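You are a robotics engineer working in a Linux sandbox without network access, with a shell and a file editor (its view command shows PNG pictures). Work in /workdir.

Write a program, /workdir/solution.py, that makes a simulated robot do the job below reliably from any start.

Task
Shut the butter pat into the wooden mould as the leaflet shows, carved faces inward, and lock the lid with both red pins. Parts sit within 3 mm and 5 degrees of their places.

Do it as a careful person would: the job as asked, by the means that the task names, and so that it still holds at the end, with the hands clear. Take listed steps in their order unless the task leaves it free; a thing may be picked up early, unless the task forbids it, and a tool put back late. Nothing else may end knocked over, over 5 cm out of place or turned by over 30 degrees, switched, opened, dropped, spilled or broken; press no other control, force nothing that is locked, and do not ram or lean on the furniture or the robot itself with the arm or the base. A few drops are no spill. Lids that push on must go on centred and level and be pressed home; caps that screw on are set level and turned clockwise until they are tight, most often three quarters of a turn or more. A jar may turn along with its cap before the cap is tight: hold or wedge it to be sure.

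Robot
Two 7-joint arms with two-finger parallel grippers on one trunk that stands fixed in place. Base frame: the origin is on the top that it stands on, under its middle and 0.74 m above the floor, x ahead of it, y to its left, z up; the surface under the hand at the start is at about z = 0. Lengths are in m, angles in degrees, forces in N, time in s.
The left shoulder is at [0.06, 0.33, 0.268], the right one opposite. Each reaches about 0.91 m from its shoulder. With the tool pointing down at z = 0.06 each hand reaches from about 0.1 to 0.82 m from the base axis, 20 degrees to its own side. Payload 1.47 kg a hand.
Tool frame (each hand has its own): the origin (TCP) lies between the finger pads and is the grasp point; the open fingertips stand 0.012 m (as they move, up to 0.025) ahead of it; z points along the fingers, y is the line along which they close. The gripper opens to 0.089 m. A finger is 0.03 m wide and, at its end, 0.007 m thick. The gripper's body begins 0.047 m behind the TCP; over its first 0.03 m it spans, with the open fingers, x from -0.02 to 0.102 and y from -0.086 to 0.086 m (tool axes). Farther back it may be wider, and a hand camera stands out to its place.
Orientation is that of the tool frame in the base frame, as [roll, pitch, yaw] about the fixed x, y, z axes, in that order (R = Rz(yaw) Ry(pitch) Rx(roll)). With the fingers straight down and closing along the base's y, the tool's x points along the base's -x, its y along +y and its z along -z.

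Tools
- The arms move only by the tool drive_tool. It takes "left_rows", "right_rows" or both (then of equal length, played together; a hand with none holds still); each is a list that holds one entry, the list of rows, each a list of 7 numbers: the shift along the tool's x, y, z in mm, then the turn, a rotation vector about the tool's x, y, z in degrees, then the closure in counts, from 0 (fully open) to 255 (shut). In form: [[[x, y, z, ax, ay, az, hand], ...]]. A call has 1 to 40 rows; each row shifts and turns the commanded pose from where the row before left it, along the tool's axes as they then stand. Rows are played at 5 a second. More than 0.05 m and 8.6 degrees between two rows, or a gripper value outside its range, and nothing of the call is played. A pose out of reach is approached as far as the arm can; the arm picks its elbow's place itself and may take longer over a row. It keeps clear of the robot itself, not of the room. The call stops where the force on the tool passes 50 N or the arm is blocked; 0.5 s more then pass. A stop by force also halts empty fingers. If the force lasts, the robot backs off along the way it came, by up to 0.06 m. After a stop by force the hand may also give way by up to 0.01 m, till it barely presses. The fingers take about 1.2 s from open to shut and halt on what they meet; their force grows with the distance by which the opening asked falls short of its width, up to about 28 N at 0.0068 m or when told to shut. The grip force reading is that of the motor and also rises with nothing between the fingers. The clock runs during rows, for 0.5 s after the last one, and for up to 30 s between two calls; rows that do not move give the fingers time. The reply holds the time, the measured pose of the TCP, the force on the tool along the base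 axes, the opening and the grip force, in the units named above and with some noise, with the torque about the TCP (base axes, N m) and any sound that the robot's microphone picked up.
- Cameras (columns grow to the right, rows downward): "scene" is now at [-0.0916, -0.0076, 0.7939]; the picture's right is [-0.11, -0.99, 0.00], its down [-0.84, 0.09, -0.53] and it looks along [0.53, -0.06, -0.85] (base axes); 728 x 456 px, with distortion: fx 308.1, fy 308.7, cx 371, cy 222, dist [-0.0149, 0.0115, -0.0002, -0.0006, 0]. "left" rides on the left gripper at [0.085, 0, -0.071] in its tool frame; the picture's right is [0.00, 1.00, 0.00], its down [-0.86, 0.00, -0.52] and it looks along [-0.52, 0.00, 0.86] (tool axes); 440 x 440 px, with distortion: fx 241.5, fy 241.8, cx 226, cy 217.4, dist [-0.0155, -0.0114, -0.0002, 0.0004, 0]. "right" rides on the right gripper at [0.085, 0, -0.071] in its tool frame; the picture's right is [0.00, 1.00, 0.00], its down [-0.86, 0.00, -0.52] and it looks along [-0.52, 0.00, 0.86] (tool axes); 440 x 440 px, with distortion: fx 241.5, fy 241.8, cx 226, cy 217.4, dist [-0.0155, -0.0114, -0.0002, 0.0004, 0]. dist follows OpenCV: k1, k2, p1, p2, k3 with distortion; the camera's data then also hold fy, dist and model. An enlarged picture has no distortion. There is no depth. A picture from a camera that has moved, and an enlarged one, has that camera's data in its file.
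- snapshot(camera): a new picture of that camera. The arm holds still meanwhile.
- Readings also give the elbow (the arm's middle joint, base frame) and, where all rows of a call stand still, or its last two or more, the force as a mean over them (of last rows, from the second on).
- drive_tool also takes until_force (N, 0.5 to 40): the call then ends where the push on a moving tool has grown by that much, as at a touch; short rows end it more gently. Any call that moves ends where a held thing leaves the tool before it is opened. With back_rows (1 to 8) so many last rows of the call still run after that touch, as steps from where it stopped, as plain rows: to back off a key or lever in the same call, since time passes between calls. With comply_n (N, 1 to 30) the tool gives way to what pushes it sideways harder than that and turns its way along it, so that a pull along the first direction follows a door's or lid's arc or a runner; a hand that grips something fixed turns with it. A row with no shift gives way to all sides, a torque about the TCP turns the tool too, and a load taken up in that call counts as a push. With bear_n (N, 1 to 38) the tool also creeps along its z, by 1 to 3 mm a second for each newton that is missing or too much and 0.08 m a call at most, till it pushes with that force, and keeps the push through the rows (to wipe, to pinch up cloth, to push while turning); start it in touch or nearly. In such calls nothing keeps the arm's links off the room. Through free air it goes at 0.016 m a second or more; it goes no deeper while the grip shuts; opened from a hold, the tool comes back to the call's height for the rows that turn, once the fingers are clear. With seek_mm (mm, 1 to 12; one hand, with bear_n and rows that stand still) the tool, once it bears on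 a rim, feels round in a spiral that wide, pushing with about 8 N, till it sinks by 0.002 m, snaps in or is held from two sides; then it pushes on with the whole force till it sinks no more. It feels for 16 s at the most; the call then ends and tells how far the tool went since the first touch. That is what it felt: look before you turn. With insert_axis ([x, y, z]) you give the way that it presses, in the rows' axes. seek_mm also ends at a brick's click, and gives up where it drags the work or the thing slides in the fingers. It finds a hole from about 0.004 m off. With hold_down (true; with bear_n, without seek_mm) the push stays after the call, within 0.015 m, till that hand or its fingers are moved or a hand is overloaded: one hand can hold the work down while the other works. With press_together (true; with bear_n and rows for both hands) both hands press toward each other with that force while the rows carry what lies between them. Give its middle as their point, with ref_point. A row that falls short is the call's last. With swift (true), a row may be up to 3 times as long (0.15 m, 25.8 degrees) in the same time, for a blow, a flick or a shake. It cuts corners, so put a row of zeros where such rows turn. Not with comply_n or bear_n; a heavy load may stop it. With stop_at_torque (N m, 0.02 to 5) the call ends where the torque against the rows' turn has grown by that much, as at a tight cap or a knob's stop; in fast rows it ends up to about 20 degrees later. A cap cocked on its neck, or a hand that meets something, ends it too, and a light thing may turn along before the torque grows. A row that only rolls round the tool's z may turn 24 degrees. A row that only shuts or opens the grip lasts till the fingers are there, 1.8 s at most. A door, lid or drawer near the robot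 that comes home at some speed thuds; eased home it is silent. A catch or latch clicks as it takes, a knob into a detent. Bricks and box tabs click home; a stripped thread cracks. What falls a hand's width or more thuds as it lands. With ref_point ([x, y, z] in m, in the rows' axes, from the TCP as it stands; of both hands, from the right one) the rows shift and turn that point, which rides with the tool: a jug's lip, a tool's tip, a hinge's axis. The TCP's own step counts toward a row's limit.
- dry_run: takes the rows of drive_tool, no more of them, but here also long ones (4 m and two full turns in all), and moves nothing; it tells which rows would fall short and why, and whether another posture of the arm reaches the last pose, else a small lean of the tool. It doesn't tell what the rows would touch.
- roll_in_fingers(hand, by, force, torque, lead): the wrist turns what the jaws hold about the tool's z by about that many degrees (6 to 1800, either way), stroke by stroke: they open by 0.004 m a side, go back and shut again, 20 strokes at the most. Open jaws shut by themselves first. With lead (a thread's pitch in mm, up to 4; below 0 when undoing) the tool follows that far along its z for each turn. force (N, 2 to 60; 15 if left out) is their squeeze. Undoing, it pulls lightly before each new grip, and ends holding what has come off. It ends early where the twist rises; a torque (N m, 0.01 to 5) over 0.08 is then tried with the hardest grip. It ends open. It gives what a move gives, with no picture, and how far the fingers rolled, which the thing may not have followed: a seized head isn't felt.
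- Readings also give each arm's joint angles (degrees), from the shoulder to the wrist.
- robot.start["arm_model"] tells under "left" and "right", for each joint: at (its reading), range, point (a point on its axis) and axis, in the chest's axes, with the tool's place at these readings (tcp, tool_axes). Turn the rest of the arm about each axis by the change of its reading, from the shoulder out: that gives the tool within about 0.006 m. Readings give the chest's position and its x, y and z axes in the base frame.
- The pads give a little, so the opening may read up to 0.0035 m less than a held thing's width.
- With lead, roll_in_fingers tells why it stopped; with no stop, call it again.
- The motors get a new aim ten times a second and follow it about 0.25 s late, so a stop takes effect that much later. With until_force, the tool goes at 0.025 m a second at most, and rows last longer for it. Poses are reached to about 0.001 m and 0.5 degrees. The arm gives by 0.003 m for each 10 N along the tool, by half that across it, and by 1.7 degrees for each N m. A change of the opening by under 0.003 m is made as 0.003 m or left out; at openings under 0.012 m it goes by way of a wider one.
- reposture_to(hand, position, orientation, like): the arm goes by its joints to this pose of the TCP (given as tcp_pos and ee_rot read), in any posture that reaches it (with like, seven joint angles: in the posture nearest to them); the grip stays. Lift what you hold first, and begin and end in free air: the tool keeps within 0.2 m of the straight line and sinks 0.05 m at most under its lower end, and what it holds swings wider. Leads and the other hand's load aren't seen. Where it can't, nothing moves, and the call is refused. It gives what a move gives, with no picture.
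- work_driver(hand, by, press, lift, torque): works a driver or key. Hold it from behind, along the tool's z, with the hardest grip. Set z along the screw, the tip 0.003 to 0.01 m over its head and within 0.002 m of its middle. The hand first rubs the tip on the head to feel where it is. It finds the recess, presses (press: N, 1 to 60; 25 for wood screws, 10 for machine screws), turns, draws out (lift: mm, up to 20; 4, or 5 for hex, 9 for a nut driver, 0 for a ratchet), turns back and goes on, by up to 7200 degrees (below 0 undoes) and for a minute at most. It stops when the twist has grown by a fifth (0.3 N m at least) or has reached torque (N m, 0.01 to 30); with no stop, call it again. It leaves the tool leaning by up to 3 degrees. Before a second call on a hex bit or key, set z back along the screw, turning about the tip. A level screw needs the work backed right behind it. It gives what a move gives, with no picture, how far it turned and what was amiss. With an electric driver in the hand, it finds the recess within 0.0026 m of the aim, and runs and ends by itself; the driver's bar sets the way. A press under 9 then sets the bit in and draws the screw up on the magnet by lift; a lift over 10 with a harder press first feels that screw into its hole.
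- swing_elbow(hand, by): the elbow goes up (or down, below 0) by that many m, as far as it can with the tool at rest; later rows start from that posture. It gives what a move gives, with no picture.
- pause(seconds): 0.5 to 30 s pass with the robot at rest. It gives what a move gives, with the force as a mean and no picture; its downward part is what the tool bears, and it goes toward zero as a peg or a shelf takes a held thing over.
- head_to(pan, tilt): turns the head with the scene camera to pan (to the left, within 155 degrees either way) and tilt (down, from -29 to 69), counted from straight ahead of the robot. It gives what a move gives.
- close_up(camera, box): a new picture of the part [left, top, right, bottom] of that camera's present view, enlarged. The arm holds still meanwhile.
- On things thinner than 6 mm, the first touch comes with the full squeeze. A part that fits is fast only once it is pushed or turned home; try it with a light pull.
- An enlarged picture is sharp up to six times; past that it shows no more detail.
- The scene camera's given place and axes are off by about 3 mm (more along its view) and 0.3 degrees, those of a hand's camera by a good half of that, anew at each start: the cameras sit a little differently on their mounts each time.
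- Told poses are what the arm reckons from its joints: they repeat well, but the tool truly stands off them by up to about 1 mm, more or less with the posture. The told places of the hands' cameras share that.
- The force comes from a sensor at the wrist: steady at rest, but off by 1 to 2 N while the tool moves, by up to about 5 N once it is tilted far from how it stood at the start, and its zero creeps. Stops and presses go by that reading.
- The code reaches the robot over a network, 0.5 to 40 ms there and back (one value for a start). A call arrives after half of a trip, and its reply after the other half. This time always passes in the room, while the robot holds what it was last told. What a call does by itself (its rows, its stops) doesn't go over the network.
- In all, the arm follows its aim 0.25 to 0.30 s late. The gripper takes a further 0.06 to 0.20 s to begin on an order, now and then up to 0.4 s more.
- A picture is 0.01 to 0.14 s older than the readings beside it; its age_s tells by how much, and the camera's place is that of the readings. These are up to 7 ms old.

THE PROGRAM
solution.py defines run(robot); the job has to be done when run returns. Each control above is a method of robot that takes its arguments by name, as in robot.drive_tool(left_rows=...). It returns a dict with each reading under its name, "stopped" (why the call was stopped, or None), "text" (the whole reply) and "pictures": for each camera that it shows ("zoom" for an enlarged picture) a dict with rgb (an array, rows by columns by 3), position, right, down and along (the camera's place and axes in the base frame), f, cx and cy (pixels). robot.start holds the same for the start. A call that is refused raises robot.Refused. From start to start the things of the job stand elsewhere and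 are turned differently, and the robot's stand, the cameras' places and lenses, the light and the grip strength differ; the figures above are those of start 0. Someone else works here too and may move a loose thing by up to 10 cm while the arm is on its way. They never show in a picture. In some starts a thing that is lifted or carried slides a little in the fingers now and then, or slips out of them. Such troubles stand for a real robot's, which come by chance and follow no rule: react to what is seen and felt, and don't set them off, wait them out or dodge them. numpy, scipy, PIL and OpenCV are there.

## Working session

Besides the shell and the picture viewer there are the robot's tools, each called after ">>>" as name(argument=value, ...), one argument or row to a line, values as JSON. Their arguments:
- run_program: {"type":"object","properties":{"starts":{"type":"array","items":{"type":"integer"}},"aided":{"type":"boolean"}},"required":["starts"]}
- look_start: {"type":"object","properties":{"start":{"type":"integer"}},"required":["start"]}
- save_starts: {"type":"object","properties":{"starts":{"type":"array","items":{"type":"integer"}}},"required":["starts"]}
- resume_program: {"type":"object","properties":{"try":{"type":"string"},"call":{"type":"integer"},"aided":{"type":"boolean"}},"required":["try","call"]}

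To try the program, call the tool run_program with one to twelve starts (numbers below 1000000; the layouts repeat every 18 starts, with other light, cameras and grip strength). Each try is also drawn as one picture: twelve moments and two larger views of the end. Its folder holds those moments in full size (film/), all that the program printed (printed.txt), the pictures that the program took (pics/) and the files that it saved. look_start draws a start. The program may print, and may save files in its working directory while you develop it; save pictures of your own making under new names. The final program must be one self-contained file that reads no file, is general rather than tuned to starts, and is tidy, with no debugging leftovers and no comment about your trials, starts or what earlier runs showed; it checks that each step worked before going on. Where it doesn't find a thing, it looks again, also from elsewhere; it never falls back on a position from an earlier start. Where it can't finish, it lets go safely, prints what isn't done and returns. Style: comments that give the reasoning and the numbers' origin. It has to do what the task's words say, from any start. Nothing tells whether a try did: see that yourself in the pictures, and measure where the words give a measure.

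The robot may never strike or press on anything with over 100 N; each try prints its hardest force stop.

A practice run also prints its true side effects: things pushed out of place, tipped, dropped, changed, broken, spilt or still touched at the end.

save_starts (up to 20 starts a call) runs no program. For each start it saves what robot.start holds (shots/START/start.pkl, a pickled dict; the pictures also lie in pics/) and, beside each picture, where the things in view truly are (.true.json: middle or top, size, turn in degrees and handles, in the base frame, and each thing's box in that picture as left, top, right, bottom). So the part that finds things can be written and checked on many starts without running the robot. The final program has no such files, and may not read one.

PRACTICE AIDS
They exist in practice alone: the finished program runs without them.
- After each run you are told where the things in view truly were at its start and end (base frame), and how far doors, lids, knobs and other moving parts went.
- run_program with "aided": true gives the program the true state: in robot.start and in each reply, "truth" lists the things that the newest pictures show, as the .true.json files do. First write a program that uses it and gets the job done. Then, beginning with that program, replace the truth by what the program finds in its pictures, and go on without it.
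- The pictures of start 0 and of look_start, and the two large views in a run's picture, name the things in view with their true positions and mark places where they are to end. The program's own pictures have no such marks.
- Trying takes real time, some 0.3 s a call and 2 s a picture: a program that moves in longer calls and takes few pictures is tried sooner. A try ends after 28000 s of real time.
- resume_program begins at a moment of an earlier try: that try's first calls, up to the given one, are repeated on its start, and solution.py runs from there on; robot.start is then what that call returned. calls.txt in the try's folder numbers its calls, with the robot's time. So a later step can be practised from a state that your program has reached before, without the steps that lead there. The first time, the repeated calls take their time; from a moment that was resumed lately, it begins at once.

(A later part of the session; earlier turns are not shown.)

```bash
cd /workdir && cat dev/hold.py
```

```text
from rig import *
from table import *


# ---------------------------------------------------------------------------------------------
# How each part is held and where it goes
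# ---------------------------------------------------------------------------------------------

# width: between the pads; open, release: the opening to come and to let go with; gates: how far
# from its seat the part first meets something, the tight one last; short: how far from its seat it
# is let go as a rule, for want of room for the fingers, and how far at most (all mm). The butter
# slips down the rest of the way; a pin is pushed, and from 32 mm on it would tip out of its hole.
Handling = collections.namedtuple("Handling", "width open release gates short")
HANDLING = {"tall side": Handling(10, 30, 30, (8,), (0, 5)), "low side": Handling(10, 30, 18, (60, 29), (0, 17)),
            "butter": Handling(56, 78, 66, (60,), (30, 40)), "lid": Handling(30, 55, 55, (37,), (0, 22)),
            "pin": Handling(10, 20, 20, (50,), (22, 29))}
# Seats in the base's frame. A side's carved face is its +y face, so it looks at the middle.
SEATS = {"tall side": [turn(Z, a) @ shift(0, -40 * MM, 10 * MM) for a in (0, 180)],
         "low side": [turn(Z, a) @ shift(0, -40 * MM, 18 * MM) for a in (90, 270)],
         "butter": [turn(Z, a) @ shift(z=18 * MM) for a in range(0, 360, 45)],
         "lid": [turn(Z, a) @ shift(z=68 * MM) for a in (0, 180)],
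         "pin": [shift(x * MM, 0, 95.9 * MM) @ turn(Z, a) for x in (78, -78) for a in (90, 270)]}
CLEARANCE = 1.5 * MM        # between the hand and what it isn't to touch
CARRY = 0.14                # the height of what is carried: 25 mm above the posts' tops

# spin: a turn that leaves the thing as it is; tool: the hand's pose in the frame so turned; width, open: mm;
# stroke: the hand's first shift from there. With no width, the shut hand only drags the thing.
Grasp = collections.namedtuple("Grasp", "cost spin tool width open stroke", defaults=[0.03 * Z])
# goal: a seat, or a pose on the table; route: poses to pass, or a posture to go to; posture: which of those offered it starts from.
Delivery = collections.namedtuple("Delivery", "cost posture goal route")


def from_above(width, height, yaw=0, lean=0, aside=0):
    """The pose of a hand, open by `width`, with the fingertips at that height (mm). It leans toward its
    camera, in the plane of the pads, and stands `aside` mm to the camera's side of the middle."""
    return turn(Z, yaw) @ shift(aside * MM, 0, height * MM) @ turn(X, 180) @ turn(Y, -lean) @ shift(z=-fingertip(width * MM))


def by_corners(width, height, yaw, lean, aside=0):
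    """Like from_above, but it is the pads' lowest corners that are at that place."""
    return from_above(width, height, yaw, lean, aside) @ shift(-np.sign(lean) * 15.5 * MM)


def grasps(kind):
    """The grasps with which a part can be fitted."""
    width, opening = HANDLING[kind][:2]

    def grasp(cost, *how, spin=np.eye(4)):
        return Grasp(cost, spin, from_above(width, *how), width, opening)

    if kind == "tall side":
        return [grasp(abs(lean) / 10, 43, yaw, lean) for yaw in (0, 180) for lean in (0, 20, -20)]
    if kind == "low side":      # held upright, the finger's link meets the post before the side is down
        return [grasp(cost, 44, yaw, lean, aside) for yaw in (0, 180) for cost, lean, aside in ((0, 22, 8), (0.5, 0, 0), (2, -22, -8))]
    if kind == "butter":        # by its top 14 mm, as there is no room for fingers in the mould
        return [grasp(abs(lean) / 10, 32, 0, lean, spin=turn(Z, yaw)) for yaw in range(0, 360, 30) for lean in (0, 15, -15, -30)]
    if kind == "lid":           # from across it the camera sees both ears
        return [grasp(abs(lean) / 15 + (yaw % 180 == 0), 33, yaw, lean) for yaw in (90, 270, 0, 180) for lean in (0, 15, -15, 30, -30)]
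    # A pin is taken between its cradles; to reach a far one the hand rolls round it. The fingertips have to pass
    # over the lid's ear, 6 mm under the pin's axis; leaning back they do so, and yet reach well past the axis.
    return [grasp(cost + abs(roll) / 20 + abs(aside) / 2, height, 0, lean, aside, spin=turn(Z, yaw) @ turn(X, roll))
            for cost, height, lean in ((0, -4.5, -15), (1, -3, 0)) for yaw in (0, 180)
            for roll in (0, 15, -15, 25, -25, 35, -35, 45, -45) for aside in (0, 2.5, -2.5)]


@functools.lru_cache(None)
def rescue_grasps(kind):
    """More grasps, for a part that has fallen: good only for laying it down in a better way or place."""
    width, opening = HANDLING[kind][:2]
    shape, same, more = SHAPES[kind], np.eye(4), []
    top, middle = shape.high[2] / MM, shift(*shape.middle)
    if kind in SIDES:
        more += [Grasp(1, same, from_above(width, top - 16, yaw, lean, aside), width, opening)
                 for yaw in (0, 180) for lean in (0, 25, -25, -45) for aside in (0, 25, -25, 50, -50)]
        # Flat on the table it is taken by its notches, with one corner of each pad 6 mm deep in them;
        # a quarter turn about the line between the pads then stands it up.
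        for yaw, lean, corner in itertools.product((90, 270), (35, -55, 55, -35, 75, -75, 90, -90, 125, -125, 145, -145),
                                                   (48, 56, 71) if kind == "tall side" else (8, 21, 25)):
            c, s = math.cos(math.radians(lean)), math.sin(math.radians(lean))
            tool = from_above(68.8, corner - np.sign(c) * 15.5 * abs(s), yaw, lean, np.sign(s) * (15.5 * abs(c) - 1))
            more.append(Grasp(0, same, tool, 68.8, 73))
        for roll, yaw, lean, aside in itertools.product((90, -90), (0, 180), (0, 25, -25), (0, 15, -15)):       # across its height
            more.append(Grasp(1, same, middle @ turn(X, roll) @ from_above(top, abs(lean) / 4 - 2, yaw, lean, aside), top, top + 14))
    if kind == "butter":        # on its side: through its middle, leaning toward either end, or by its flat ends
        for flip, yaw in itertools.product((0, 180), (0, 180, 20, -20, 160, 200)):
            spin = middle @ turn(X, flip) @ turn(Z, yaw) @ inv(middle)
            more += [Grasp(0, spin, middle @ turn(Y, lean) @ from_above(width, -8), width, 68) for lean in (35, -55, 45, -35, 20, 90)]
            more += [Grasp(1, spin, middle @ turn(Y, 90) @ from_above(top, 0, 90), top, top + 16)]
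    if kind == "lid":           # by its knob from any side; upside down by its plug, to be stood on its edge first
        more += [Grasp(abs(lean) / 30, same, from_above(width, 36, yaw, lean), width, 44)
                 for yaw in range(0, 360, 30) for lean in (0, 25, -25, 45, -50)]
        more += [Grasp(1, same, turn(X, 180) @ by_corners(66, -7.5, yaw, lean, aside), 66, 78)
                 for yaw in (90, 270) for lean in (0, 25, 40, -25, -40, -55) for aside in (0, 20, -20)]
    if kind == "pin":           # across it or, if it lies along something, by its ends; the pads reach 3 mm under its axis
        for yaw in (0, 180):
            more += [Grasp(abs(roll) / 20, turn(Z, yaw) @ turn(X, roll), by_corners(width, -3, 0, lean, aside), width, 16)
                     for roll in (0, 20, -20, 40, -40) for lean in (0, 25, -25, -50) for aside in (0, 15, -15, 30, -30)]
            more += [Grasp(2, same, by_corners(70, -3, yaw + 90, lean), 70, 80) for lean in (0, 30, -30, 45, -45, -55, -65)]
            more += [Grasp(3, same, from_above(70, -3, yaw + 90 + skew, 0, aside), 70, 80) for skew in (0, 6, -6) for aside in (7, -7, 12, -12)]

    def bites(grasp):
        """Whether the pads, each 2.5 mm further in, would be well inside the part."""
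        pads = box(np.arange(-15, 15.1), (grasp.width / 2 - 2.5, 2.5 - grasp.width / 2), fingertip(grasp.width * MM) / MM - np.arange(30))
        return shape.distance(apply(grasp.tool, np.array(pads) * MM)).min() < -1.5 * MM

    def passes(grasp):
        return all(shape.distance(apply(grasp.tool @ shift(z=-back * MM), hand_points(round(grasp.open)))).min() > 0.8 * MM for back in (0, 4, 10))

    return grasps(kind) + [grasp for grasp in more if bites(grasp) and passes(grasp)]


def off_seat(kind, seat, distance):
    """The pose that far from the seat along the way in."""
    return seat @ shift(-distance) if kind == "pin" else shift(z=distance) @ seat


def over_seat(kind, seat):
    """Where the way in starts."""
    T = off_seat(kind, seat, (HANDLING[kind].gates[0] + 10) * MM)
    return shift(z=CARRY - T[2, 3]) @ T


def misfit(thing, T):
    """How far (m, degrees) a thing is from the pose T; a round one's turn about its axis doesn't count."""
    offset = apply(T - thing.T, thing.shape.middle)
    if thing.kind not in ROUND_ABOUT:
        return np.linalg.norm(offset), apart(T, thing.T)[1]
    if thing.kind == "butter":      # in the mould its foot is hidden, so its height is only roughly seen
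        offset[2] = max(0, abs(offset[2]) - 4 * MM)
    axis = ROUND_ABOUT[thing.kind]
    return np.linalg.norm(offset), math.degrees(math.acos(min(1, abs(T[:3, axis] @ thing.T[:3, axis]))))


def pusher(back):
    """The shut hand at the tail of a pin that is `back` from its seat: half a pin (35 mm) and half a finger
    (15.5 mm) behind it. Let go, the tail sags, and dragged downward by the fingers it would jam like a
    drawer; so they rise by 0.35 mm for each mm, which is faster than the tail does, till the pin has tipped level."""
    return shift(-back - 50.5 * MM, 0, -0.35 * max(0, back - 10 * MM)) @ from_above(0, -6)


def looking_at(point, azimuth, slant, distance):
    """The pose of an upright camera that has the point in the middle of its picture."""
    return shift(*point) @ turn(Z, azimuth + 90) @ turn(X, 180 + slant) @ shift(z=-distance)


def placed(T, balls):
    return np.c_[apply(T, balls[:, :3]), balls[:, 3]]


class Planner:
    """Chooses arm, grasp, seat and postures together, so that a part that is picked up can be fitted."""

    def __init__(self, rig, table):
        self.rig, self.table = rig, table
        self.shortfalls = {}
        self.tried = []         # (arm, the hand's pose) of grasps so far: one that failed isn't the first choice again
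        self.awkward = []       # poses from which a part couldn't be fitted: it isn't laid down so again

    def free_seats(self, kind):
        return [seat for seat in SEATS[kind] if all(apart(seat, part.seat)[0] > 0.02 for part in self.table.fitted(kind))]

    def shortfall(self, kind, seat, tool):
        """How far from its seat the part has to be let go, for the opening hand to touch nothing; None if that is too far."""
        handling, parts = HANDLING[kind], tuple(self.table.fitted())
        bodies = [Body(SHAPES["base"], np.eye(4))] + [Body(part.shape, part.seat) for part in parts]
        key = kind, parts, seat.tobytes(), tool.tobytes()
        if key not in self.shortfalls:
            distances = np.arange(max(0, handling.short[0] - 5), handling.short[1] + 1) * MM
            self.shortfalls[key] = next((distance for distance in distances
                                         if all(hand_gap(off_seat(kind, seat, distance) @ tool, opening * MM, bodies) > CLEARANCE
                                                for opening in (handling.width, handling.release))), None)
        return self.shortfalls[key]

    def way_in(self, thing, seat, tool):
        """The hand's poses from over the seat to where it is done; None if the hand has no room."""
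        kind, base = thing.kind, self.table.base
        short = self.shortfall(kind, seat, tool)
        if short is None:
            return None
        poses = [over_seat(kind, seat) @ tool] + [off_seat(kind, seat, d) @ tool for d in ((HANDLING[kind].gates[0] + 10) * MM, short)]
        if kind == "pin":
            poses += [seat @ pusher(short + 7 * MM), seat @ pusher(0)]
        poses = [base.T @ T for T in poses]
        loose = [other for other in self.table.standing(thing) if other is not base and other.seat is None]
        return poses if all(hand_gap(T, HANDLING[kind].release * MM, loose) > 5 * MM for T in poses) else None

    def ways_in(self, thing, grasp, start):
        """(cost, seat, the hand's poses) for each free seat, those with the least turn from `start` first."""
        for seat in sorted(self.free_seats(thing.kind), key=lambda seat: apart(start, self.table.base.T @ seat @ grasp.tool)[1]):
            way = self.way_in(thing, seat, grasp.tool)
            if way:
                yield max(0, self.shortfall(thing.kind, seat, grasp.tool) / MM - HANDLING[thing.kind].short[0]) / 5, seat, way

    def clearings(self, thing):
        """Free spots near a thing. Between the things that stand on the table there is sure to be table."""
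        bodies = self.table.standing(thing)
        hull = ConvexHull(np.concatenate([body.corners[:, :2] for body in bodies])).equations
        spots = np.array(box(np.arange(0.22, 0.66, 0.02), np.arange(-0.44, 0.45, 0.02), (0.01,)))
        spots = spots[(spots[:, :2] @ hull[:, :2].T + hull[:, 2]).max(1) < 0] * [1, 1, 0]
        room = np.min([body.shape.distance(apply(inv(body.T), spots + 5 * MM * Z)) for body in bodies], 0)
        costs, chosen = np.linalg.norm(spots - thing.middle, axis=1) + 5 * np.maximum(0, 0.11 - room), []
        for i in np.argsort(costs):
            if room[i] > thing.shape.radius + 0.01 and all(np.linalg.norm(spots[i] - spot) > 0.08 for spot in chosen):
                chosen.append(spots[i])
        return chosen[:4]

    def ways_down(self, thing, grasp, start, spots):
        """Like ways_in, for laying the thing on one of the spots: upright if the grasp allows it, else on its side."""
        bodies, shape = self.table.standing(thing), thing.shape
        tipped = [turn(Y if thing.kind == "butter" else X, angle) for angle in (90, -90) if thing.kind != "pin"]
        for toll, R in [(0, np.eye(4))] + [(10, R) for R in tipped]:
            rest = R @ shift(*-shape.middle)
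            rest[2, 3] -= apply(rest, shape.corners)[:, 2].min()
            fall = max(0, 1.1 * CLEARANCE - hand_gap(rest @ grasp.tool, grasp.open * MM, ()))       # where the fingers meet the table first
            if fall < (6 if thing.kind == "pin" else 2) * MM:
                yaws = sorted(range(0, 360, 30), key=lambda yaw: apart(start, turn(Z, yaw) @ rest @ grasp.tool)[1])
                for (k, spot), yaw in itertools.product(enumerate(spots), yaws[:7]):
                    goal = shift(*spot[:2], fall) @ turn(Z, yaw) @ rest
                    at = goal @ grasp.tool
                    way = [shift(z=CARRY) @ at, at, at @ shift(z=-0.035)]
                    if all(hand_gap(T, grasp.open * MM, bodies) > CLEARANCE for T in way + [shift(z=0.04) @ at]):
                        yield toll + k / 2 + 4 * sum(np.less(apart(T, goal), (0.06, 50)).all() for T in self.awkward), goal, way

    def delivery(self, arm, thing, grasp, start, postures, costs, ways, bound=np.inf):
        """The best of the ways for a hand that holds the thing and stands at `start` in one of the
        postures. A load is best carried low and straight; failing that, the arm goes by its joints."""
        bodies, best = self.table.standing(thing), None
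        riders = arm.riders(grasp.width * MM + 0.015, Body(thing.shape, inv(grasp.tool)))
        for cost_of_way, goal, way in ways(thing, grasp, start):
            raised = shift(z=max(0, way[0][2, 3] - start[2, 3])) @ start
            halfway, angle = raised @ twist(untwist(inv(raised) @ way[0]) / 2), apart(raised, way[0])[1]
            other_way_round = pose(halfway[:3, 3], turn(Z, 180)[:3, :3] @ halfway[:3, :3])
            for via, toll in ((halfway, angle / 200), (other_way_round, (360 - angle) / 200), (None, 5)):
                toll += cost_of_way
                if toll + costs.min() >= bound or via is other_way_round and (angle < 90 or halfway[2, 2] > -0.8):
                    continue
                if via is None:
                    ends, worst = arm.postures(way, riders, bodies)
                    routes = [(worst[j] + 0.3 * np.linalg.norm(end - q), i, end) for j, end in enumerate(ends)
                              for i, q in enumerate(postures) if end[5] * q[5] > 0]       # flipping the wrist would tip the load
                else:
                    swept = [T for A, B in ((raised, via), (via, way[0])) for T in between(A, B, 0.03, 15)]
                    if self.rig.gap(np.concatenate([placed(T, riders) for T in swept]), bodies) < 5 * MM:
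                        continue
                    worst = arm.flow(postures, [start, raised, via] + way, riders, bodies)[1]
                    routes = [(cost, i, [raised, via, way[0]]) for i, cost in enumerate(worst)]
                for cost, i, route in routes:
                    if toll + costs[i] + cost < bound:
                        bound = toll + costs[i] + cost
                        best = Delivery(bound, i, goal, route)
        return best

    def blocked(self, thing, start, stroke):
        """Whether the thing, shifted by `start`, would run into something on that stroke."""
        bodies, offsets = self.table.standing(thing), np.linspace(start, start + stroke, 11)[1:] + 2 * MM * Z
        return any(edge_gap(Body(thing.shape, shift(*offset) @ thing.T), bodies) < -1 * MM for offset in offsets)

    def covered(self, thing, start=np.zeros(3)):
        return self.blocked(thing, start, 0.1 * Z)

    def slides(self, thing):
        """Level strokes of 45 mm that take a thing into the open. The best end 0.2 m from the base's
        middle: there the mould isn't in the hand's way, and the arms still reach well."""
        strokes = [turn(Z, heading(thing.T) + angle)[:3, 0] * 0.045 for angle in range(0, 360, 15)]
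        strokes = [stroke for stroke in strokes if not self.blocked(thing, np.zeros(3), stroke) and not self.covered(thing, stroke)]
        return sorted(strokes, key=lambda stroke: abs(np.linalg.norm((thing.middle + stroke - self.table.base.middle)[:2]) - 0.2))

    def drags(self, thing):
        """Ways to drag a thing by its top; the shut fingertips start 3 mm over it."""
        points = apply(thing.T, thing.shape.points[::len(thing.shape.points) // 250])
        top, lifts, hands = thing.corners[:, 2].max(), np.arange(-1, 30) * MM, []
        spots = apply(thing.T, thing.shape.middle + np.array([(0, 0, 0), (0.8, 0, 0), (-0.8, 0, 0)]) * thing.shape.high)
        for spot, yaw, aside, lean, roll in itertools.product(spots, range(0, 360, 90), (0, 12, -12), (0, 15, -15, -40), (0, 35, -35)):
            T = shift(*spot[:2], top) @ turn(Z, heading(thing.T) + yaw) @ turn(X, roll) @ from_above(0, 0, 0, lean) @ shift(aside * MM)
            gaps = hand_shape(0).distance(apply(inv(T), points - lifts[:, None, None] * Z))
            touch = len(lifts) - 1 - np.argmax(gaps.min(1)[::-1] < 0)
            if gaps[touch].min() < 0 and points[gaps[touch].argmin(), 2] > top - 1.5 * MM:      # lower down it would skid off
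                hands.append((abs(roll) / 35, inv(thing.T) @ shift(z=lifts[touch] + 4 * MM) @ T))
        strokes = self.slides(thing)
        if thing.kind == "pin":     # across its axis it soon rolls from under the fingers
            strokes.sort(key=lambda stroke: abs(unit(stroke) @ thing.T[:3, 0]) < 0.9)
        return [Grasp(2 * k + cost, np.eye(4), tool, 0, 0, stroke) for k, stroke in enumerate(strokes[:6]) for cost, tool in hands]

    def reach(self, thing, grasp):
        """The hand's poses before, at and after the grasp."""
        T = thing.T @ grasp.spin @ grasp.tool
        return T @ shift(z=-0.08), T, shift(*grasp.stroke) @ T

    def room(self, thing, grasp):
        """The least gap round the hand as it comes down on the thing, shuts and makes its stroke."""
        (_, T, after), bodies, gap = self.reach(thing, grasp), self.table.standing(thing), np.inf
        coming = [(T @ shift(z=-back), grasp.open) for back in (0, 0.025, 0.05)]
        for hand, opening in [(hand, grasp.width) for hand in (T, after, (T + after) / 2)] + coming:
            gap = min(gap, hand_gap(hand, opening * MM, bodies))
            if gap < 0:
                break
        return gap

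    def fetch(self, things, choices, ways=None):
        """The best (thing, arm, grasp, posture to start from) with which one of the ways can then be gone, or None."""
        best, least, pairs = None, np.inf, []
        for thing in things:        # one that has got under something is pulled out first
            pulls = self.slides(thing)[::4] if ways and thing.fallen and self.covered(thing) else []
            pairs += [(grasp._replace(stroke=pull + 3 * MM * Z), thing) for grasp in choices for pull in pulls] or [(grasp, thing) for grasp in choices]
        for grasp, thing in sorted(pairs, key=lambda pair: pair[0].cost):
            if grasp.cost + 0.5 >= least:
                break
            poses, bodies = self.reach(thing, grasp), self.table.standing(thing)
            room = self.room(thing, grasp) if poses[1][2, 2] < -0.3 else 0
            for arm in self.rig.arms if room > CLEARANCE else ():
                failures = sum(other is arm and np.less(apart(T, poses[1]), (0.008, 8)).all() for other, T in self.tried)
                toll, riders = grasp.cost + max(0, 4 * MM - room) / MM + 3 * failures, arm.riders(grasp.open * MM)
                if toll + 0.5 >= least or failures > 2:
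                    continue
                postures, costs = arm.postures(poses, riders, bodies)
                if len(postures):
                    costs = costs + toll + 0.1 * np.linalg.norm(arm.q - postures, axis=1)
                    delivery = Delivery(costs.min(), costs.argmin(), None, None)
                    if ways:
                        lifted = arm.flow(postures, poses, riders, bodies)[0]
                        delivery = self.delivery(arm, thing, grasp, poses[-1], lifted, costs, ways, least - 0.2)
                    if delivery and delivery.cost < least:
                        best, least = (thing, arm, grasp, postures[delivery.posture]), delivery.cost
        return best

    def errand(self, ways):
        """The best (arm, posture, way) for a shut hand to go one of the ways, or None."""
        bodies, best, least = self.table.standing(), None, np.inf
        for way, arm in itertools.product(ways, self.rig.arms):
            postures, costs = arm.postures(way, arm.riders(0), bodies)
            for q, cost in zip(postures, costs + 0.1 * np.linalg.norm(arm.q - postures, axis=1)):
                if cost < least:
                    best, least = (arm, q, way), cost
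        return best

    def viewpoint(self, arms, point, outlooks, avoid=None):
        """The best (arm, posture) for a hand's camera to look at the point. Each outlook is a cost
        and the camera's place: its azimuth, its slant from plumb and its distance."""
        best, least, bodies = None, np.inf, self.table.standing()
        for (toll, azimuth, slant, distance), arm, spin in itertools.product(sorted(outlooks), arms, (0, 60, -60, 180)):
            # The fingers fill the lower part of the picture, so the point is put 10 degrees above its middle.
            T = looking_at(point, azimuth, slant, distance) @ turn(Z, spin) @ turn(X, -10) @ inv(arm.lens)
            toll, riders = toll + abs(spin) / 90, arm.riders()
            if toll < least and self.rig.gap(placed(T, riders), bodies) > 0.03:
                postures, costs = arm.postures([T], riders, bodies, avoid)
                for q, cost in zip(postures, toll + costs + 0.1 * np.linalg.norm(arm.q - postures, axis=1)):
                    if cost < least:
                        best, least = (arm, q), cost
        return best

    def watchpoint(self, arm, thing, way, tool):
        """Where the other hand can watch this one go its way with the thing. What slides in the fingers does so
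        along the pads, which the holding hand's camera sees edge-on; so the other looks at the pads face-on."""
        riders, bodies, q = arm.riders(load=arm.load), self.table.standing(), arm.q[None]
        swept = [arm.standing()]
        for A, B in zip([arm.T] + way, way):
            q = arm.flow(q, [A, B], riders, bodies)[0]
            swept.append(arm.balls(q[0], riders))
        swept = np.concatenate(swept) + [0, 0, 0, 0.01]
        points = apply(way[1] @ inv(tool), thing.shape.points[::7])
        screens = [body for body in bodies if body is not thing] + [Body(hand_shape(round(arm.opening / MM)), way[1])]
        point, outlooks = (2 * points.mean(0) + self.table.base.middle) / 3, []
        for side, off, slant, distance in itertools.product((90, -90), (0, 20, -20, 40, -40, 55, -55), (55, 42), (0.34, 0.42)):
            azimuth = heading(way[1]) + side + off
            eye = looking_at(point, azimuth, slant, distance)[:3, 3]
            hidden = np.any([body.hides(eye, points, 0) for body in screens], 0).mean()
            sight_line = np.c_[np.linspace(eye, point, 12)[:9], np.full(9, 0.02)]
            if ball_gaps(sight_line, swept[swept[:, 3] > 0.054]).min() > 0:
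                outlooks.append((5 * hidden + (off / 40) ** 2 + (slant < 50) / 2 + (distance > 0.4) / 2, azimuth, slant, distance))
        return self.viewpoint([arm.other], point, outlooks, swept)
```

```bash
cd /workdir && cat dev/rs.py dev/ev.py dev/q8.py dev/dbg.py; sed -n 1,153p dev/see.py
```

```text
# rs.py run call statename experiment : builds a solution.py that goes on from a logged state
import sys,pickle,zlib,base64,glob,subprocess,numpy as np
run,n,name,exp=sys.argv[1:5]
log=pickle.load(open(glob.glob(f'/workdir/runs/{run}')[0]+'/log.pkl','rb'))
st=log['states'][int(n),name] if name!='-' else [v for k,v in log['states'].items() if k[0]<=int(n)][-1]
start=dict(log['start']);start.pop('truth',None)
start['pictures']={k:{**v,'rgb':np.zeros_like(v['rgb'])} for k,v in start['pictures'].items()}
blob=base64.b64encode(zlib.compress(pickle.dumps((st,start)))).decode()
subprocess.run(['/workdir/dev/b.sh','dbg'])
s=open('/workdir/solution.py').read()
s+=f'''
import zlib, base64
_BLOB = "{blob}"
def _run(robot):
    st, start = pickle.loads(zlib.decompress(base64.b64decode(_BLOB)))
    class Proxy:
        def __getattr__(self, k): return getattr(robot, k)
    p = Proxy(); p.start = start; _N[0] = {n}
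    rig, table = Rig(p), Table(); rig.area = st["area"]
    for t, d in zip(table.things, st["things"]): vars(t).update(d)
    held = [t for t in table.things if t.held]
    for a, d in zip(rig.arms, st["arms"]):
        vars(a).update(d)
        if a.load is not None: a.load = Body(held[0].shape, a.load)
    scout = Scout(rig, table, Planner(rig, table)); f = None
    if st["fitting"]:
        d = st["fitting"]; f = Fitting(scout, d["kind"]); f.home = d.get("home"); f.seat, f.grasp = d["seat"], d.get("grasp") and Grasp(*d["grasp"])
        f.thing = None if d["thing"] is None else table.things[d["thing"]]
        f.arm, f.watcher = (next((a for a in rig.arms if a.name == d[k]), None) for k in ("arm", "watcher"))
    _FIT[0] = f
    rig.call("pause", seconds=0.5); _N[0] = {n}
    experiment(rig, table, scout, f)
def truth(name):
    t = _TRUTH[max(_TRUTH)]; t = t["things"] if isinstance(t, dict) else t
    return [x for x in t if name in x["name"]]
'''+open(f'/workdir/dev/{exp}.py').read()
open('/workdir/solution.py','w').write(s)
import sys,glob,pickle,json,time; sys.path.insert(0,'/workdir/dev')
from job import *
from mont import mont
from shapes import draw
from PIL import Image
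np.set_printoptions(precision=2,suppress=True,linewidth=170)
class Run:
    def __init__(s,name):
        s.dir=glob.glob(f'/workdir/runs/{name}')[0];s.log=pickle.load(open(s.dir+'/log.pkl','rb'));s.ev=s.log['events']
        ns=[int(l.split()[0]) for l in open(s.dir+'/calls.txt') if l.split()[-1] in('snapshot','close_up')]
        fs=[f for f in sorted(glob.glob(s.dir+'/pics/*.png'),key=lambda f:int(f.split('/')[-1].split('_')[0])) if '/000_' not in f];s.files=dict(zip(ns[::-1],fs[::-1]))
    def pic(s,n,cam='*'):
        f=s.files[n];d=json.load(open(f[:-3]+'json'));d['rgb']=np.array(Image.open(f).convert('RGB'));return d
    def view(s,nv,state):
        n,name=nv;a=state['arms'][name=='right']
        return View(s.pic(n),a['correction'],[Body(hand_shape(round(a['opening']/MM)),a['T']) for a in state['arms']])
    def table(s,state):
        tb=Table()
        for t,d in zip(tb.things,sorted(state['things'],key=lambda d:list(KINDS).index(d['kind']))): vars(t).update(d)
        return tb
    def event(s,n,kind,k=-1):
        e=[e for e in s.ev if e['n']==n and e['state']['things'][e['i']]['kind'].startswith(kind)][k]
        tb=s.table(e['state']);vs=[s.view(v,e['state']) for v in e['views']]
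        for v,T in zip(vs,e['viewT']): v.T=T
        return e,tb,tb.things[e['i']] if e['i']>3 else next(t for t in tb.things if t.kind==e['state']['things'][e['i']]['kind']),vs
    def restore(s,n=None,name=None):
        st=s.log['last'] if n is None else s.log['states'][n,name] if name else [v for k,v in s.log['states'].items() if k[0]==n][-1]
        class Fake: start=s.log['start']
        rig=Rig(Fake);tb=s.table(st);rig.area=st['area'];held=[t for t in tb.things if t.held]
        for a,d in zip(rig.arms,st['arms']):
            vars(a).update(d)
            if a.load is not None: a.load=Body(held[0].shape,a.load)
        sc=Scout(rig,tb,Planner(rig,tb));f=None
        if st['fitting']:
            d=st['fitting'];f=Fitting(sc,d['kind']);f.seat,f.grasp=d['seat'],d.get('grasp') and Grasp(*d['grasp']);f.thing=None if d['thing'] is None else tb.things[d['thing']]
            f.arm,f.watcher=(next((a for a in rig.arms if a.name==d[k]),None) for k in('arm','watcher'))
        return rig,tb,sc,f
    def overview(s,n):
        """n: the last close_up call"""
        ch=[Chain(k,s.log['start']) for k in('left','right')]
        return mosaic(View(s.pic(n-4)),[View(s.pic(k)) for k in range(n-3,n+1)]).cover(np.concatenate([c.balls(PARKED,hand_balls(.03)) for c in ch]+[NECK[:5]]))
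def P(T): return "None" if T is None else f"({T[0,3]*1e3:.1f},{T[1,3]*1e3:.1f},{T[2,3]*1e3:.1f} y{heading(T):.1f} t{math.degrees(math.acos(min(1,abs(T[2,2])))):.1f})"
if __name__=='__main__':
    ims=[]
    for spec in sys.argv[1:]:
        name,n,kind=spec.split(':');e,tb,th,views=Run(name).event(int(n),kind)
        ims+=[draw(v,[Body(th.shape,e['T'])],tb.known(th),1.5) for v in views]
    mont(ims,'/workdir/pics/a.png',min(3,len(ims)),1 if len(ims)<3 else .8)
from q7 import *
for d in sorted(glob.glob('/workdir/runs/02[0-5]_*')):
    line=d[-12:]
    for name in('left','right'):
        try: fingers,view,sig=cal(d,name)
        except FileNotFoundError: line+=' none';continue
        f=fit(fingers,view.T,[view],sig);t0=time.time()
        fs=[fit(fingers,view.T@shift(*o),[view],sig,reach=2*MM) for o in np.array(box((-2.5,0,2.5),(-2.5,0,2.5),(-3,3)))*MM]
        b=max(fs,key=lambda f:f.match)
        line+=f' | m{f.match:.2f} m{b.match:.2f} n{sum(x.match>b.match-.05 for x in fs)} {untwist(inv(b.T)@view.T)[:3]*1e3} d{untwist(inv(b.T)@f.T)[:3]*1e3}'.ljust(64)
    print(line)
print(time.time()-t0)
from job import *


import os, pickle, time, traceback
np.set_printoptions(precision=2, suppress=True, linewidth=200)
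_LOG = open("log.txt", "w"); _N = [0]; _EV = []; _JOB = []; _T0 = time.time(); _CLOCK = [0]; _TRUTH = {}; _FIT = [None]
_print = print
def _log(*a):
    _LOG.write(f"[{_N[0]} {_CLOCK[0]:.0f}s] " + " ".join(map(str, a)) + "\n"); _LOG.flush()
def print(*a):
    _log("PRINT", *a)
    if str(a[0]).startswith(("Not done", "!", "Done", "Taking")): _print(f"[{_N[0]}]", *a)
def _p(T): return "None" if T is None else f"({T[0,3]*1e3:.1f},{T[1,3]*1e3:.1f},{T[2,3]*1e3:.1f} y{heading(T):.1f} t{math.degrees(math.acos(min(1,abs(T[2,2])))):.1f})"
def _v(T): return untwist(T) * [1e3, 1e3, 1e3, 57.3, 57.3, 57.3]
def _state():
    j = _JOB[0]; f = _FIT[0]
    return dict(things=[{k: v for k, v in vars(t).items() if k != "shape"} for t in j.table.things], area=j.rig.area,
                arms=[dict(T=a.T, q=a.q, aim=a.aim, opening=a.opening, closure=a.closure, correction=a.correction, calibrated=a.calibrated, lens=a.lens, load=a.load and a.load.T) for a in j.rig.arms],
                fitting=f and dict(kind=f.kind, thing=f.thing and j.table.things.index(f.thing), arm=f.arm and f.arm.name, watcher=f.watcher and f.watcher.name, seat=f.seat, home=f.home, grasp=f.grasp and tuple(f.grasp)))
_call = Rig.call
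def _logged_call(self, control, **k):
    try: r = _call(self, control, **k)
    except Trouble as e:
        _log("REFUSED", e); raise
    _N[0] += 1; _CLOCK[0] = r.get("clock", _CLOCK[0])
    if r.get("truth"): _TRUTH[_N[0]] = r["truth"]
    name = k.get("hand") or k.get("camera") or ("left" if "left_rows" in k else "right")
    a = next((a for a in self.arms if a.name == name), None)
    if control in ("drive_tool", "reposture_to", "pause"):
        rows = k.get(name + "_rows", [[]])[0]
        _log("   ", control[:5], name[0], len(rows), _p(a.T), f"F{np.array(r[name + '_wrist_force'])} o{a.opening*1e3:.1f} g{a.squeeze}", r["stopped"] or "", f"dq{abs(np.degrees(a.q) - k['like']).max():.0f}" if "like" in k else "")
        extra = [l for l in r["text"].split("\n") if not l.startswith(("left_", "right_", "clock", "chest", "head", "truth", "left joints", "right joints", "stopped"))]
        if extra: _log("    TEXT", " | ".join(extra)[:300])
    return r
Rig.call = _logged_call
_match = Table.match
def _logged_match(self, thing, T, views, *a, **k):
    f = _match(self, thing, T, views, *a, **k)
    _EV.append(dict(n=_N[0], views=[getattr(v, "n", None) for v in views], viewT=[v.T for v in views], i=self.things.index(thing), T0=T, T=f.T, match=f.match, seen=f.seen, args=(a, k), state=_state()))
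    if getattr(views[0], "n", None): _log("     fit", thing.kind, len(views), f"m{f.match:.2f} q{f.merit:.2f} s{f.seen:.2f}", _p(f.T), _v(inv(T) @ f.T))
    return f
Table.match = _logged_match
_look = Arm.look
def _logged_look(self, *a):
    v = _look(self, *a); v.n = (_N[0], self.name); return v
Arm.look = _logged_look
def _wrap(name, f):
    def g(self, *a, **k):
        if isinstance(self, Fitting): _FIT[0] = self
        _log("==", name, getattr(self, "kind", ""), *[getattr(x, "kind", getattr(x, "name", x if isinstance(x, (str, bool, float)) else "")) for x in a])
        _STATES[_N[0], name] = _state(); before = isinstance(self, Fitting) and self.arm and self.arm.load and self.arm.load.T
        try: r = f(self, *a, **k)
        except Trouble as e:
            _log("TROUBLE in", name, e); raise
        if name in ("retrieve",): _log("      found", _p(a[0].T), a[0].faced)
        if name in ("review",): _log("      review", r, *[_v(t.seat) for t in self.table.fitted()[-2:]])
        if name in ("survey", "search"):
            for t in self.table.things: _log("     ", t.kind, _p(t.T), "" if t.faced else "unfaced", "" if t.seat is None else "fitted")
        if name == "sight": _log("  slid", _v(inv(before) @ self.arm.load.T), "off seat", _v(inv(self.base.T @ self.seat) @ self.thing.T), f"m{_EV[-1]['match']:.2f}")
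        if name == "measure" and not self.thing.held: _log("  off seat", _v(inv(self.base.T @ self.seat) @ self.thing.T), f"m{_EV[-1]['match']:.2f}")
        return r
    return g
_STATES = {}
for _c in (Scout, Fitting):
    for _name, _f in list(vars(_c).items()):
        if callable(_f) and not _name.startswith("_") and _name not in ("holds", "step", "miss", "aside", "left", "hand", "onward", "shortfall", "views", "go", "find", "park", "over_butter", "watch", "let_go", "deliver", "inspect"): setattr(_c, _name, _wrap(_name, _f))
_init = Scout.__init__
def _job_init(self, *a):
    _init(self, *a); _JOB.append(self)
Scout.__init__ = _job_init
_run = run
def run(robot):
    try: _run(robot)
    except Exception:
        _log(traceback.format_exc()); _print(traceback.format_exc()[-600:])
    finally:
        _log("real time", time.time() - _T0, "cpu", time.process_time())
        pickle.dump(dict(events=_EV, states=_STATES, truth=_TRUTH, last=_state(), start={k: v for k, v in robot.start.items()}), open("log.pkl", "wb"))
from parts import *


# ---------------------------------------------------------------------------------------------
# Finding things in pictures
# ---------------------------------------------------------------------------------------------

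# Colours are taken against the table's own, which takes out exposure and colour cast: mean and
# spread of log green, log red/green and log blue/green, sampled from the things' tops.
DARK = (-0.6, 0.13, 0.05), (0.25, 0.07, 0.09)
PALE = (0.0, -0.04, 0.02), (0.25, 0.06, 0.08)
COLOURS = {"base": DARK, "rack": DARK, "board": DARK, "tall side": PALE, "low side": PALE, "lid": PALE,
           "butter": ((0.22, -0.10, -0.15), (0.2, 0.05, 0.06)), "pin": ((-0.8, 0.55, 0.22), (0.4, 0.15, 0.15)),
           "leaflet": ((0.1, -0.08, 0.18), (0.3, 0.06, 0.07))}


def mosaic(wide, tiles):
    """One sharp view from a wide one and enlarged parts of it, each of which has its own exposure."""
    zoom = max(tile.f for tile in tiles) / wide.f
    size = tuple(int(n * zoom) for n in wide.rgb.shape[1::-1])

    def spread_out(view, image):
        k = wide.f * zoom / view.f
        return cv2.warpAffine(image, np.c_[k * np.eye(2), wide.c * zoom - k * view.c], size, flags=cv2.INTER_CUBIC)

    rough = spread_out(wide, wide.rgb).astype(np.float32)
    total, weights = 1e-3 * rough, np.full(rough.shape[:2], 1e-3, np.float32)
    for tile in tiles:
        weight = spread_out(tile, cv2.distanceTransform(tile.clear, cv2.DIST_C, 3)).clip(0, 20)
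        sharp = spread_out(tile, tile.rgb).astype(np.float32)
        gain = np.median((rough[weight > 1][::7] + 1) / (sharp[weight > 1][::7] + 1), 0)
        total += weight[..., None] * sharp * gain
        weights += weight
    right, down, along = wide.T[:3, :3].T
    return View(dict(rgb=(total / weights[..., None]).clip(0, 255), f=wide.f * zoom, cx=wide.c[0] * zoom, cy=wide.c[1] * zoom,
                     position=wide.eye, right=right, down=down, along=along))


class Search:
    """Slides and turns a shape's outline over the part of a view that shows a rectangle of the
    table. Level edges keep their shape when the view is laid onto the plane that they lie in."""

    def __init__(self, view, low, high, cell, margin, steepest=0.3):
        self.view, self.cell = view, cell
        self.steepest = steepest        # the sine of the steepest edges used: they show alike only over a small rectangle
        self.low, self.count = np.array(low), (np.subtract(high, low) / cell).astype(int) + 1
        self.pad = int(margin / cell) + 2
        self.centre = np.r_[np.add(low, high) / 2, 0]
        blur = max(0.4 * cell / 2 * view.scale(self.centre), 0.8)
        self.tones = np.log(cv2.GaussianBlur(view.rgb.astype(np.float32), (0, 0), blur) + 8)
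        self.planes, self.tints = {}, {}

    def pixels(self, z, split):
        x, y = (low + (np.arange((n + 2 * self.pad) * split) / split - self.pad) * self.cell for low, n in zip(self.low, self.count))
        return self.view.project(np.stack(np.broadcast_arrays(x[:, None], y, z), -1).astype(np.float32))

    def edge_maps(self, level):
        """For each of 8 directions, how strongly an edge runs that way through each cell of a plane."""
        if level not in self.planes:
            uv = self.pixels(level * 0.01, 2)
            flat = self.view.sample(self.tones, uv)
            gx, gy = cv2.Sobel(flat, -1, 0, 1) / 4, cv2.Sobel(flat, -1, 1, 0) / 4
            xx, xy, yy = (np.einsum("ijk,ijk->ij", a, b) for a, b in ((gx, gx), (gx, gy), (gy, gy)))
            across = [np.sqrt(np.maximum(xx * s * s - 2 * xy * s * c + yy * c * c, 0))
                      for s, c in ((math.sin(k * math.pi / 8), math.cos(k * math.pi / 8)) for k in range(8))]
            pure = [cv2.dilate(np.maximum(across[k] - 1.5 * across[k - 4], 0), np.ones((3, 3)))[::2, ::2] for k in range(8)]
            maps = np.array([p / (p + 0.15) for p in pure], np.float32)
            # Clutter has edges every way; what is out of sight counts as a weak edge.
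            self.planes[level] = np.where(self.view.sample(self.view.clear, uv[::2, ::2]) > 0, maps - 0.5 * maps.mean(0), np.float32(0.2))
        return self.planes[level]

    def table_tone(self):
        tones = self.view.sample(self.tones, self.pixels(0, 1)[self.pad:-self.pad, self.pad:-self.pad]).reshape(-1, 3)
        warm = tones[(tones[:, 0] - tones[:, 2] > 0.35) & (tones[:, 0] - tones[:, 1] < 0.6)]
        return np.median(warm[warm[:, 1] > np.median(warm[:, 1]) - 0.1], 0) if len(warm) else tones.mean(0)

    def tint_map(self, level, colour):
        if (level, colour) not in self.tints:
            uv = self.pixels(level * 0.01, 1)
            red, green, blue = np.moveaxis(self.view.sample(self.tones, uv) - self.table_tone, -1, 0)
            misfit = sum(((value - mean) / sigma) ** 2 for value, mean, sigma in zip((green, red - green, blue - green), *colour))
            self.tints[level, colour] = np.where(self.view.sample(self.view.clear, uv) > 0, np.exp(-misfit / 4), 0.3).astype(np.float32)
        return self.tints[level, colour]

    def mean(self, points, maps):
        """For every cell, the mean of what the points meet when the shape's origin is there."""
        levels = np.round(points[:, 2] / 0.01).astype(int)
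        ray = self.centre + points - self.view.eye
        cells = np.round((points + ray * ((levels * 0.01 - points[:, 2]) / ray[:, 2])[:, None])[:, :2] / self.cell).astype(int)
        total = np.zeros(self.count, np.float32)
        for k, (i, j) in enumerate(cells.clip(-self.pad, self.pad) + self.pad):
            total += maps(k, levels[k])[i:i + self.count[0], j:j + self.count[1]]
        return total / max(len(points), 1)

    def scores(self, shape, T, top, colour, lifts):
        """For each lift and every cell: how well the shape at T, so lifted, matches when it is over that cell."""
        points, along = shape.edges_from(apply(inv(T), self.view.eye - self.centre))
        points, along = apply(T, points), along @ T[:3, :3].T
        chosen = np.flatnonzero(abs(along[:, 2]) < self.steepest)
        chosen = chosen[np.linspace(0, len(chosen) - 1, min(len(chosen), 120 if len(lifts) == 1 else 60)).astype(int)]
        points, along, ray = points[chosen], along[chosen], self.centre + points[chosen] - self.view.eye
        along = along - ray * (along[:, 2] / ray[:, 2])[:, None]        # as it shows in a level plane
        ways = np.round(np.arctan2(along[:, 1], along[:, 0]) * 8 / np.pi).astype(int) % 8
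        scores = np.array([self.mean(points + lift * Z, lambda k, z: self.edge_maps(z)[ways[k]]) for lift in lifts])
        if colour is not None:
            scores *= [0.3 + self.mean(apply(T, top) + lift * Z, lambda k, z: self.tint_map(z, colour)) for lift in lifts]
        return scores


def likeliest(searches, shape, rest, yaws, colour=None, count=4, lifts=(0,)):
    """The best poses, with scores, of the shape at `rest`, turned by any of the yaws and raised by any of the lifts."""
    grid, top = searches[0], top_points(shape, rest)[::1 if len(lifts) == 1 else 3]
    best, turned, lifted = np.full(grid.count, -1, np.float32), np.zeros(grid.count), np.zeros(grid.count)
    for yaw in yaws:
        scores = sum(search.scores(shape, turn(Z, yaw) @ rest, top, colour, lifts) for search in searches) / len(searches)
        for lift, score in zip(lifts, scores):
            better = score > best
            best[better], turned[better], lifted[better] = score[better], yaw, lift
    peaks = np.argwhere(best == cv2.dilate(best, np.ones((5, 5))))
    peaks = peaks[np.argsort(-best[tuple(peaks.T)])[:count]]
    return [(float(best[i, j]), shift(*(grid.low + grid.cell * np.array([i, j])), lifted[i, j]) @ turn(Z, turned[i, j]) @ rest) for i, j in peaks]


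def top_points(shape, rest):
    """Points on the faces that look upward when the shape is at `rest`."""
    corners = apply(rest, shape.corners)
    low, high = corners.min(0), corners.max(0)
    spots = low[:2] + (high - low)[:2] * (0.04 + 0.92 * np.random.default_rng(0).random((80, 2)))
    columns = np.concatenate(np.broadcast_arrays(spots[:, None, :1], spots[:, None, 1:], np.arange(high[2], low[2], -MM)[:, None]), -1)
    columns = apply(inv(rest), columns)
    inside = shape.distance(columns) < 0.5 * MM
    return columns[np.arange(len(spots)), inside.argmax(1)][inside.any(1)]


def carved_face(view, kind, T, others):
    """Whether a side's flower is on its +y face (1) or its -y face (-1); 0 if this view can't tell.

    The flower's six dark petals make the brightness swing six times round its middle."""
    middle = np.array([0, 0, 35 if kind == "tall side" else 27]) * MM
    facing = unit(apply(inv(T), view.eye) - middle)[1]
    angle, radius = (a.ravel() for a in np.meshgrid(np.radians(np.arange(0, 360, 5)), np.array([10, 12, 14]) * MM))
    swings = []
    for dx, dz in itertools.product(np.array([-2, 0, 2]) * MM, repeat=2):
        ring = apply(T, middle + np.c_[dx + radius * np.cos(angle), np.full(len(angle), np.sign(facing) * 5 * MM), dz + radius * np.sin(angle)])
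        shown = view.shows(ring, others)
        if shown.mean() > 0.6:
            tone = np.log(view.sample(view.smooth, view.project(ring[shown])).sum(1) + 20)
            a = angle[shown]
            swings.append(np.linalg.lstsq(np.c_[-np.cos(6 * a), np.cos(a), np.sin(a), a ** 0], tone, rcond=None)[0][0])
    if not swings or abs(facing) < 0.2:
        return 0
    return int(np.sign(facing)) * (1 if max(swings) > 0.07 else -1 if max(swings) < 0.025 and abs(facing) > 0.35 else 0)
```

```bash
cd /workdir && grep -n "Fit\b\|def fit" dev/geo.py && sed -n '/^class Fit/,$p' dev/geo.py; cat dev/f1.py dev/f2.py dev/f3.py | head -60; ls runs | tail -70 | tr '\n' ' '
```

```text
281:Fit = collections.namedtuple("Fit", "T match seen merit")
284:def fit(shape, T, views, sigma, others=(), reach=4 * MM):
306:            return Fit(T, 0.0, 0.0, 0.0)
318:    return Fit(T, matches.mean(), min(1.0, len(offset) / whole), (merit * len(offset) + 0.3 * 15) / (len(offset) + 15))
from data import *; from see import *; from arm import *; from shapes import draw
start=pickle.load(open('shots/1/start.pkl','rb'));chains=[Chain(n,start) for n in('left','right')]
balls=np.concatenate([c.balls(PARKED,hand_balls(WIDEST)) for c in chains]+[NECK[:5]])
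PER={'base':180,'rack':180,'board':360,'tall side':180,'low side':180,'lid':180,'butter':1,'pin':180,'leaflet':360}
REST={'base':0,'rack':0,'board':0,'tall side':.01,'low side':.01,'lid':.01,'butter':.005,'pin':.027,'leaflet':0}
def scene(s):
    log,_=survey(s);return mosaic(View(log[6][1]),[View(l[1]) for l in log if l[0]=='tile']).cover(balls)
if __name__=='__main__':
  for s in map(int,sys.argv[1:]):
    t0=time.time();v=scene(s);t1=time.time();S=Search(v,(.03,-.72),(.95,.6),.004,.24);tr=truth(s);line=''
    for k in PER:
        sh=SHAPES[k];step=min(10,math.degrees(.005/np.linalg.norm(sh.high[:2])))
        if k=='leaflet':step=2.5
        c=S.best(sh,shift(z=REST[k]),np.arange(0,PER[k],step),COLOURS[k],5);line+=f'\n  {k:9}'
        for sc,T in c:
            f=fit(sh,T,[v],spread((5,5,.1),(.1,.1,3)),reach=.005)
            ok=any(k2==k and np.linalg.norm((T2-f.T)[:2,3])<.012 and (PER[k]==1 or abs((heading(T2)-heading(f.T)+PER[k]/2)%PER[k]-PER[k]/2)<4) for k2,T2 in tr)
            line+=f" {'*' if ok else ' '}{sc:.2f}/{f.match:.2f}"
    print(s,round(t1-t0,1),round(time.time()-t1,1),line)
from f1 import *
ims=[]
for s in (36,37,49,43):
    v=scene(s);S=Search(v,(.03,-.72),(.95,.6),.004,.24);tr=truth(s);B=[]
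    for k in ('leaflet','pin'):
        sh=SHAPES[k];c=S.best(sh,shift(z=REST[k]),np.arange(0,PER[k],2.5 if k=='leaflet' else 8),COLOURS[k],2)
        for sc,T in c:
            f=fit(sh,T,[v],spread((5,5,.1),(.1,.1,3)),reach=.005);print(s,k,round(sc,2),round(f.match,2),f.T[:3,3]*1000,round(heading(f.T)),[(T[:2,3]*1000,round(heading(T))) for k2,T in tr if k2==k]);B.append(Body(sh,f.T))
    ims.append(draw(v,[B[0]]+B[2:],s=1)[50:650,600:1500])
mont(ims,'pics/a.png',2)
from f1 import *; from table import *
for s in map(int,sys.argv[1:]):
    v=scene(s);t0=time.time();tb=Table();tb.survey(v,*TABLE);tr=truth(s);line=''
    for t in tb.things:
        if t.T is None: line+=f' {t.kind[:4]}:NONE';continue
        c=[T for k,T in tr if k==t.kind]
        if not c: line+=f' {t.kind[:4]}:?';continue
        T=min(c,key=lambda T:np.linalg.norm((T-t.T)[:2,3]));p=KINDS[t.kind][0];d=np.linalg.norm((T-t.T)[:2,3])*1000;a=abs((heading(T)-heading(t.T)+p/2)%p-p/2)
        line+=f' {t.kind[:4]}:{d:.0f}/{a:.0f}'+('!!' if d>12 or a>5 else '')+('' if t.kind not in SIDES else '?' if not t.faced else '-' if apart(T,t.T)[1]>90 else '+')
    print(s,round(time.time()-t0),line,flush=True)
007_start50 007_start51 007_start52 007_start53 008_start0 008_start2 008_start3 009_start2 010_start0 010_start2 010_start3 010_start5 011_start3 012_start54 012_start55 012_start56 012_start57 013_start54 014_start54 015_start54 016_start54 017_start55 018_start57 019_start67 019_start71 019_start72 019_start74 020_start75 020_start76 020_start77 020_start79 021_start80 021_start81 021_start82 021_start83 021_start84 021_start85 021_start86 021_start87 021_start88 021_start89 021_start90 021_start91 022_start92 022_start93 022_start94 022_start95 022_start96 022_start97 023_start100 023_start101 023_start102 023_start103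 023_start98 023_start99 024_start110 024_start111 024_start112 024_start113 024_start114 024_start115 024_start116 024_start117 024_start118 024_start119 024_start120 024_start121 025_start112 025_start114 025_start121 
```

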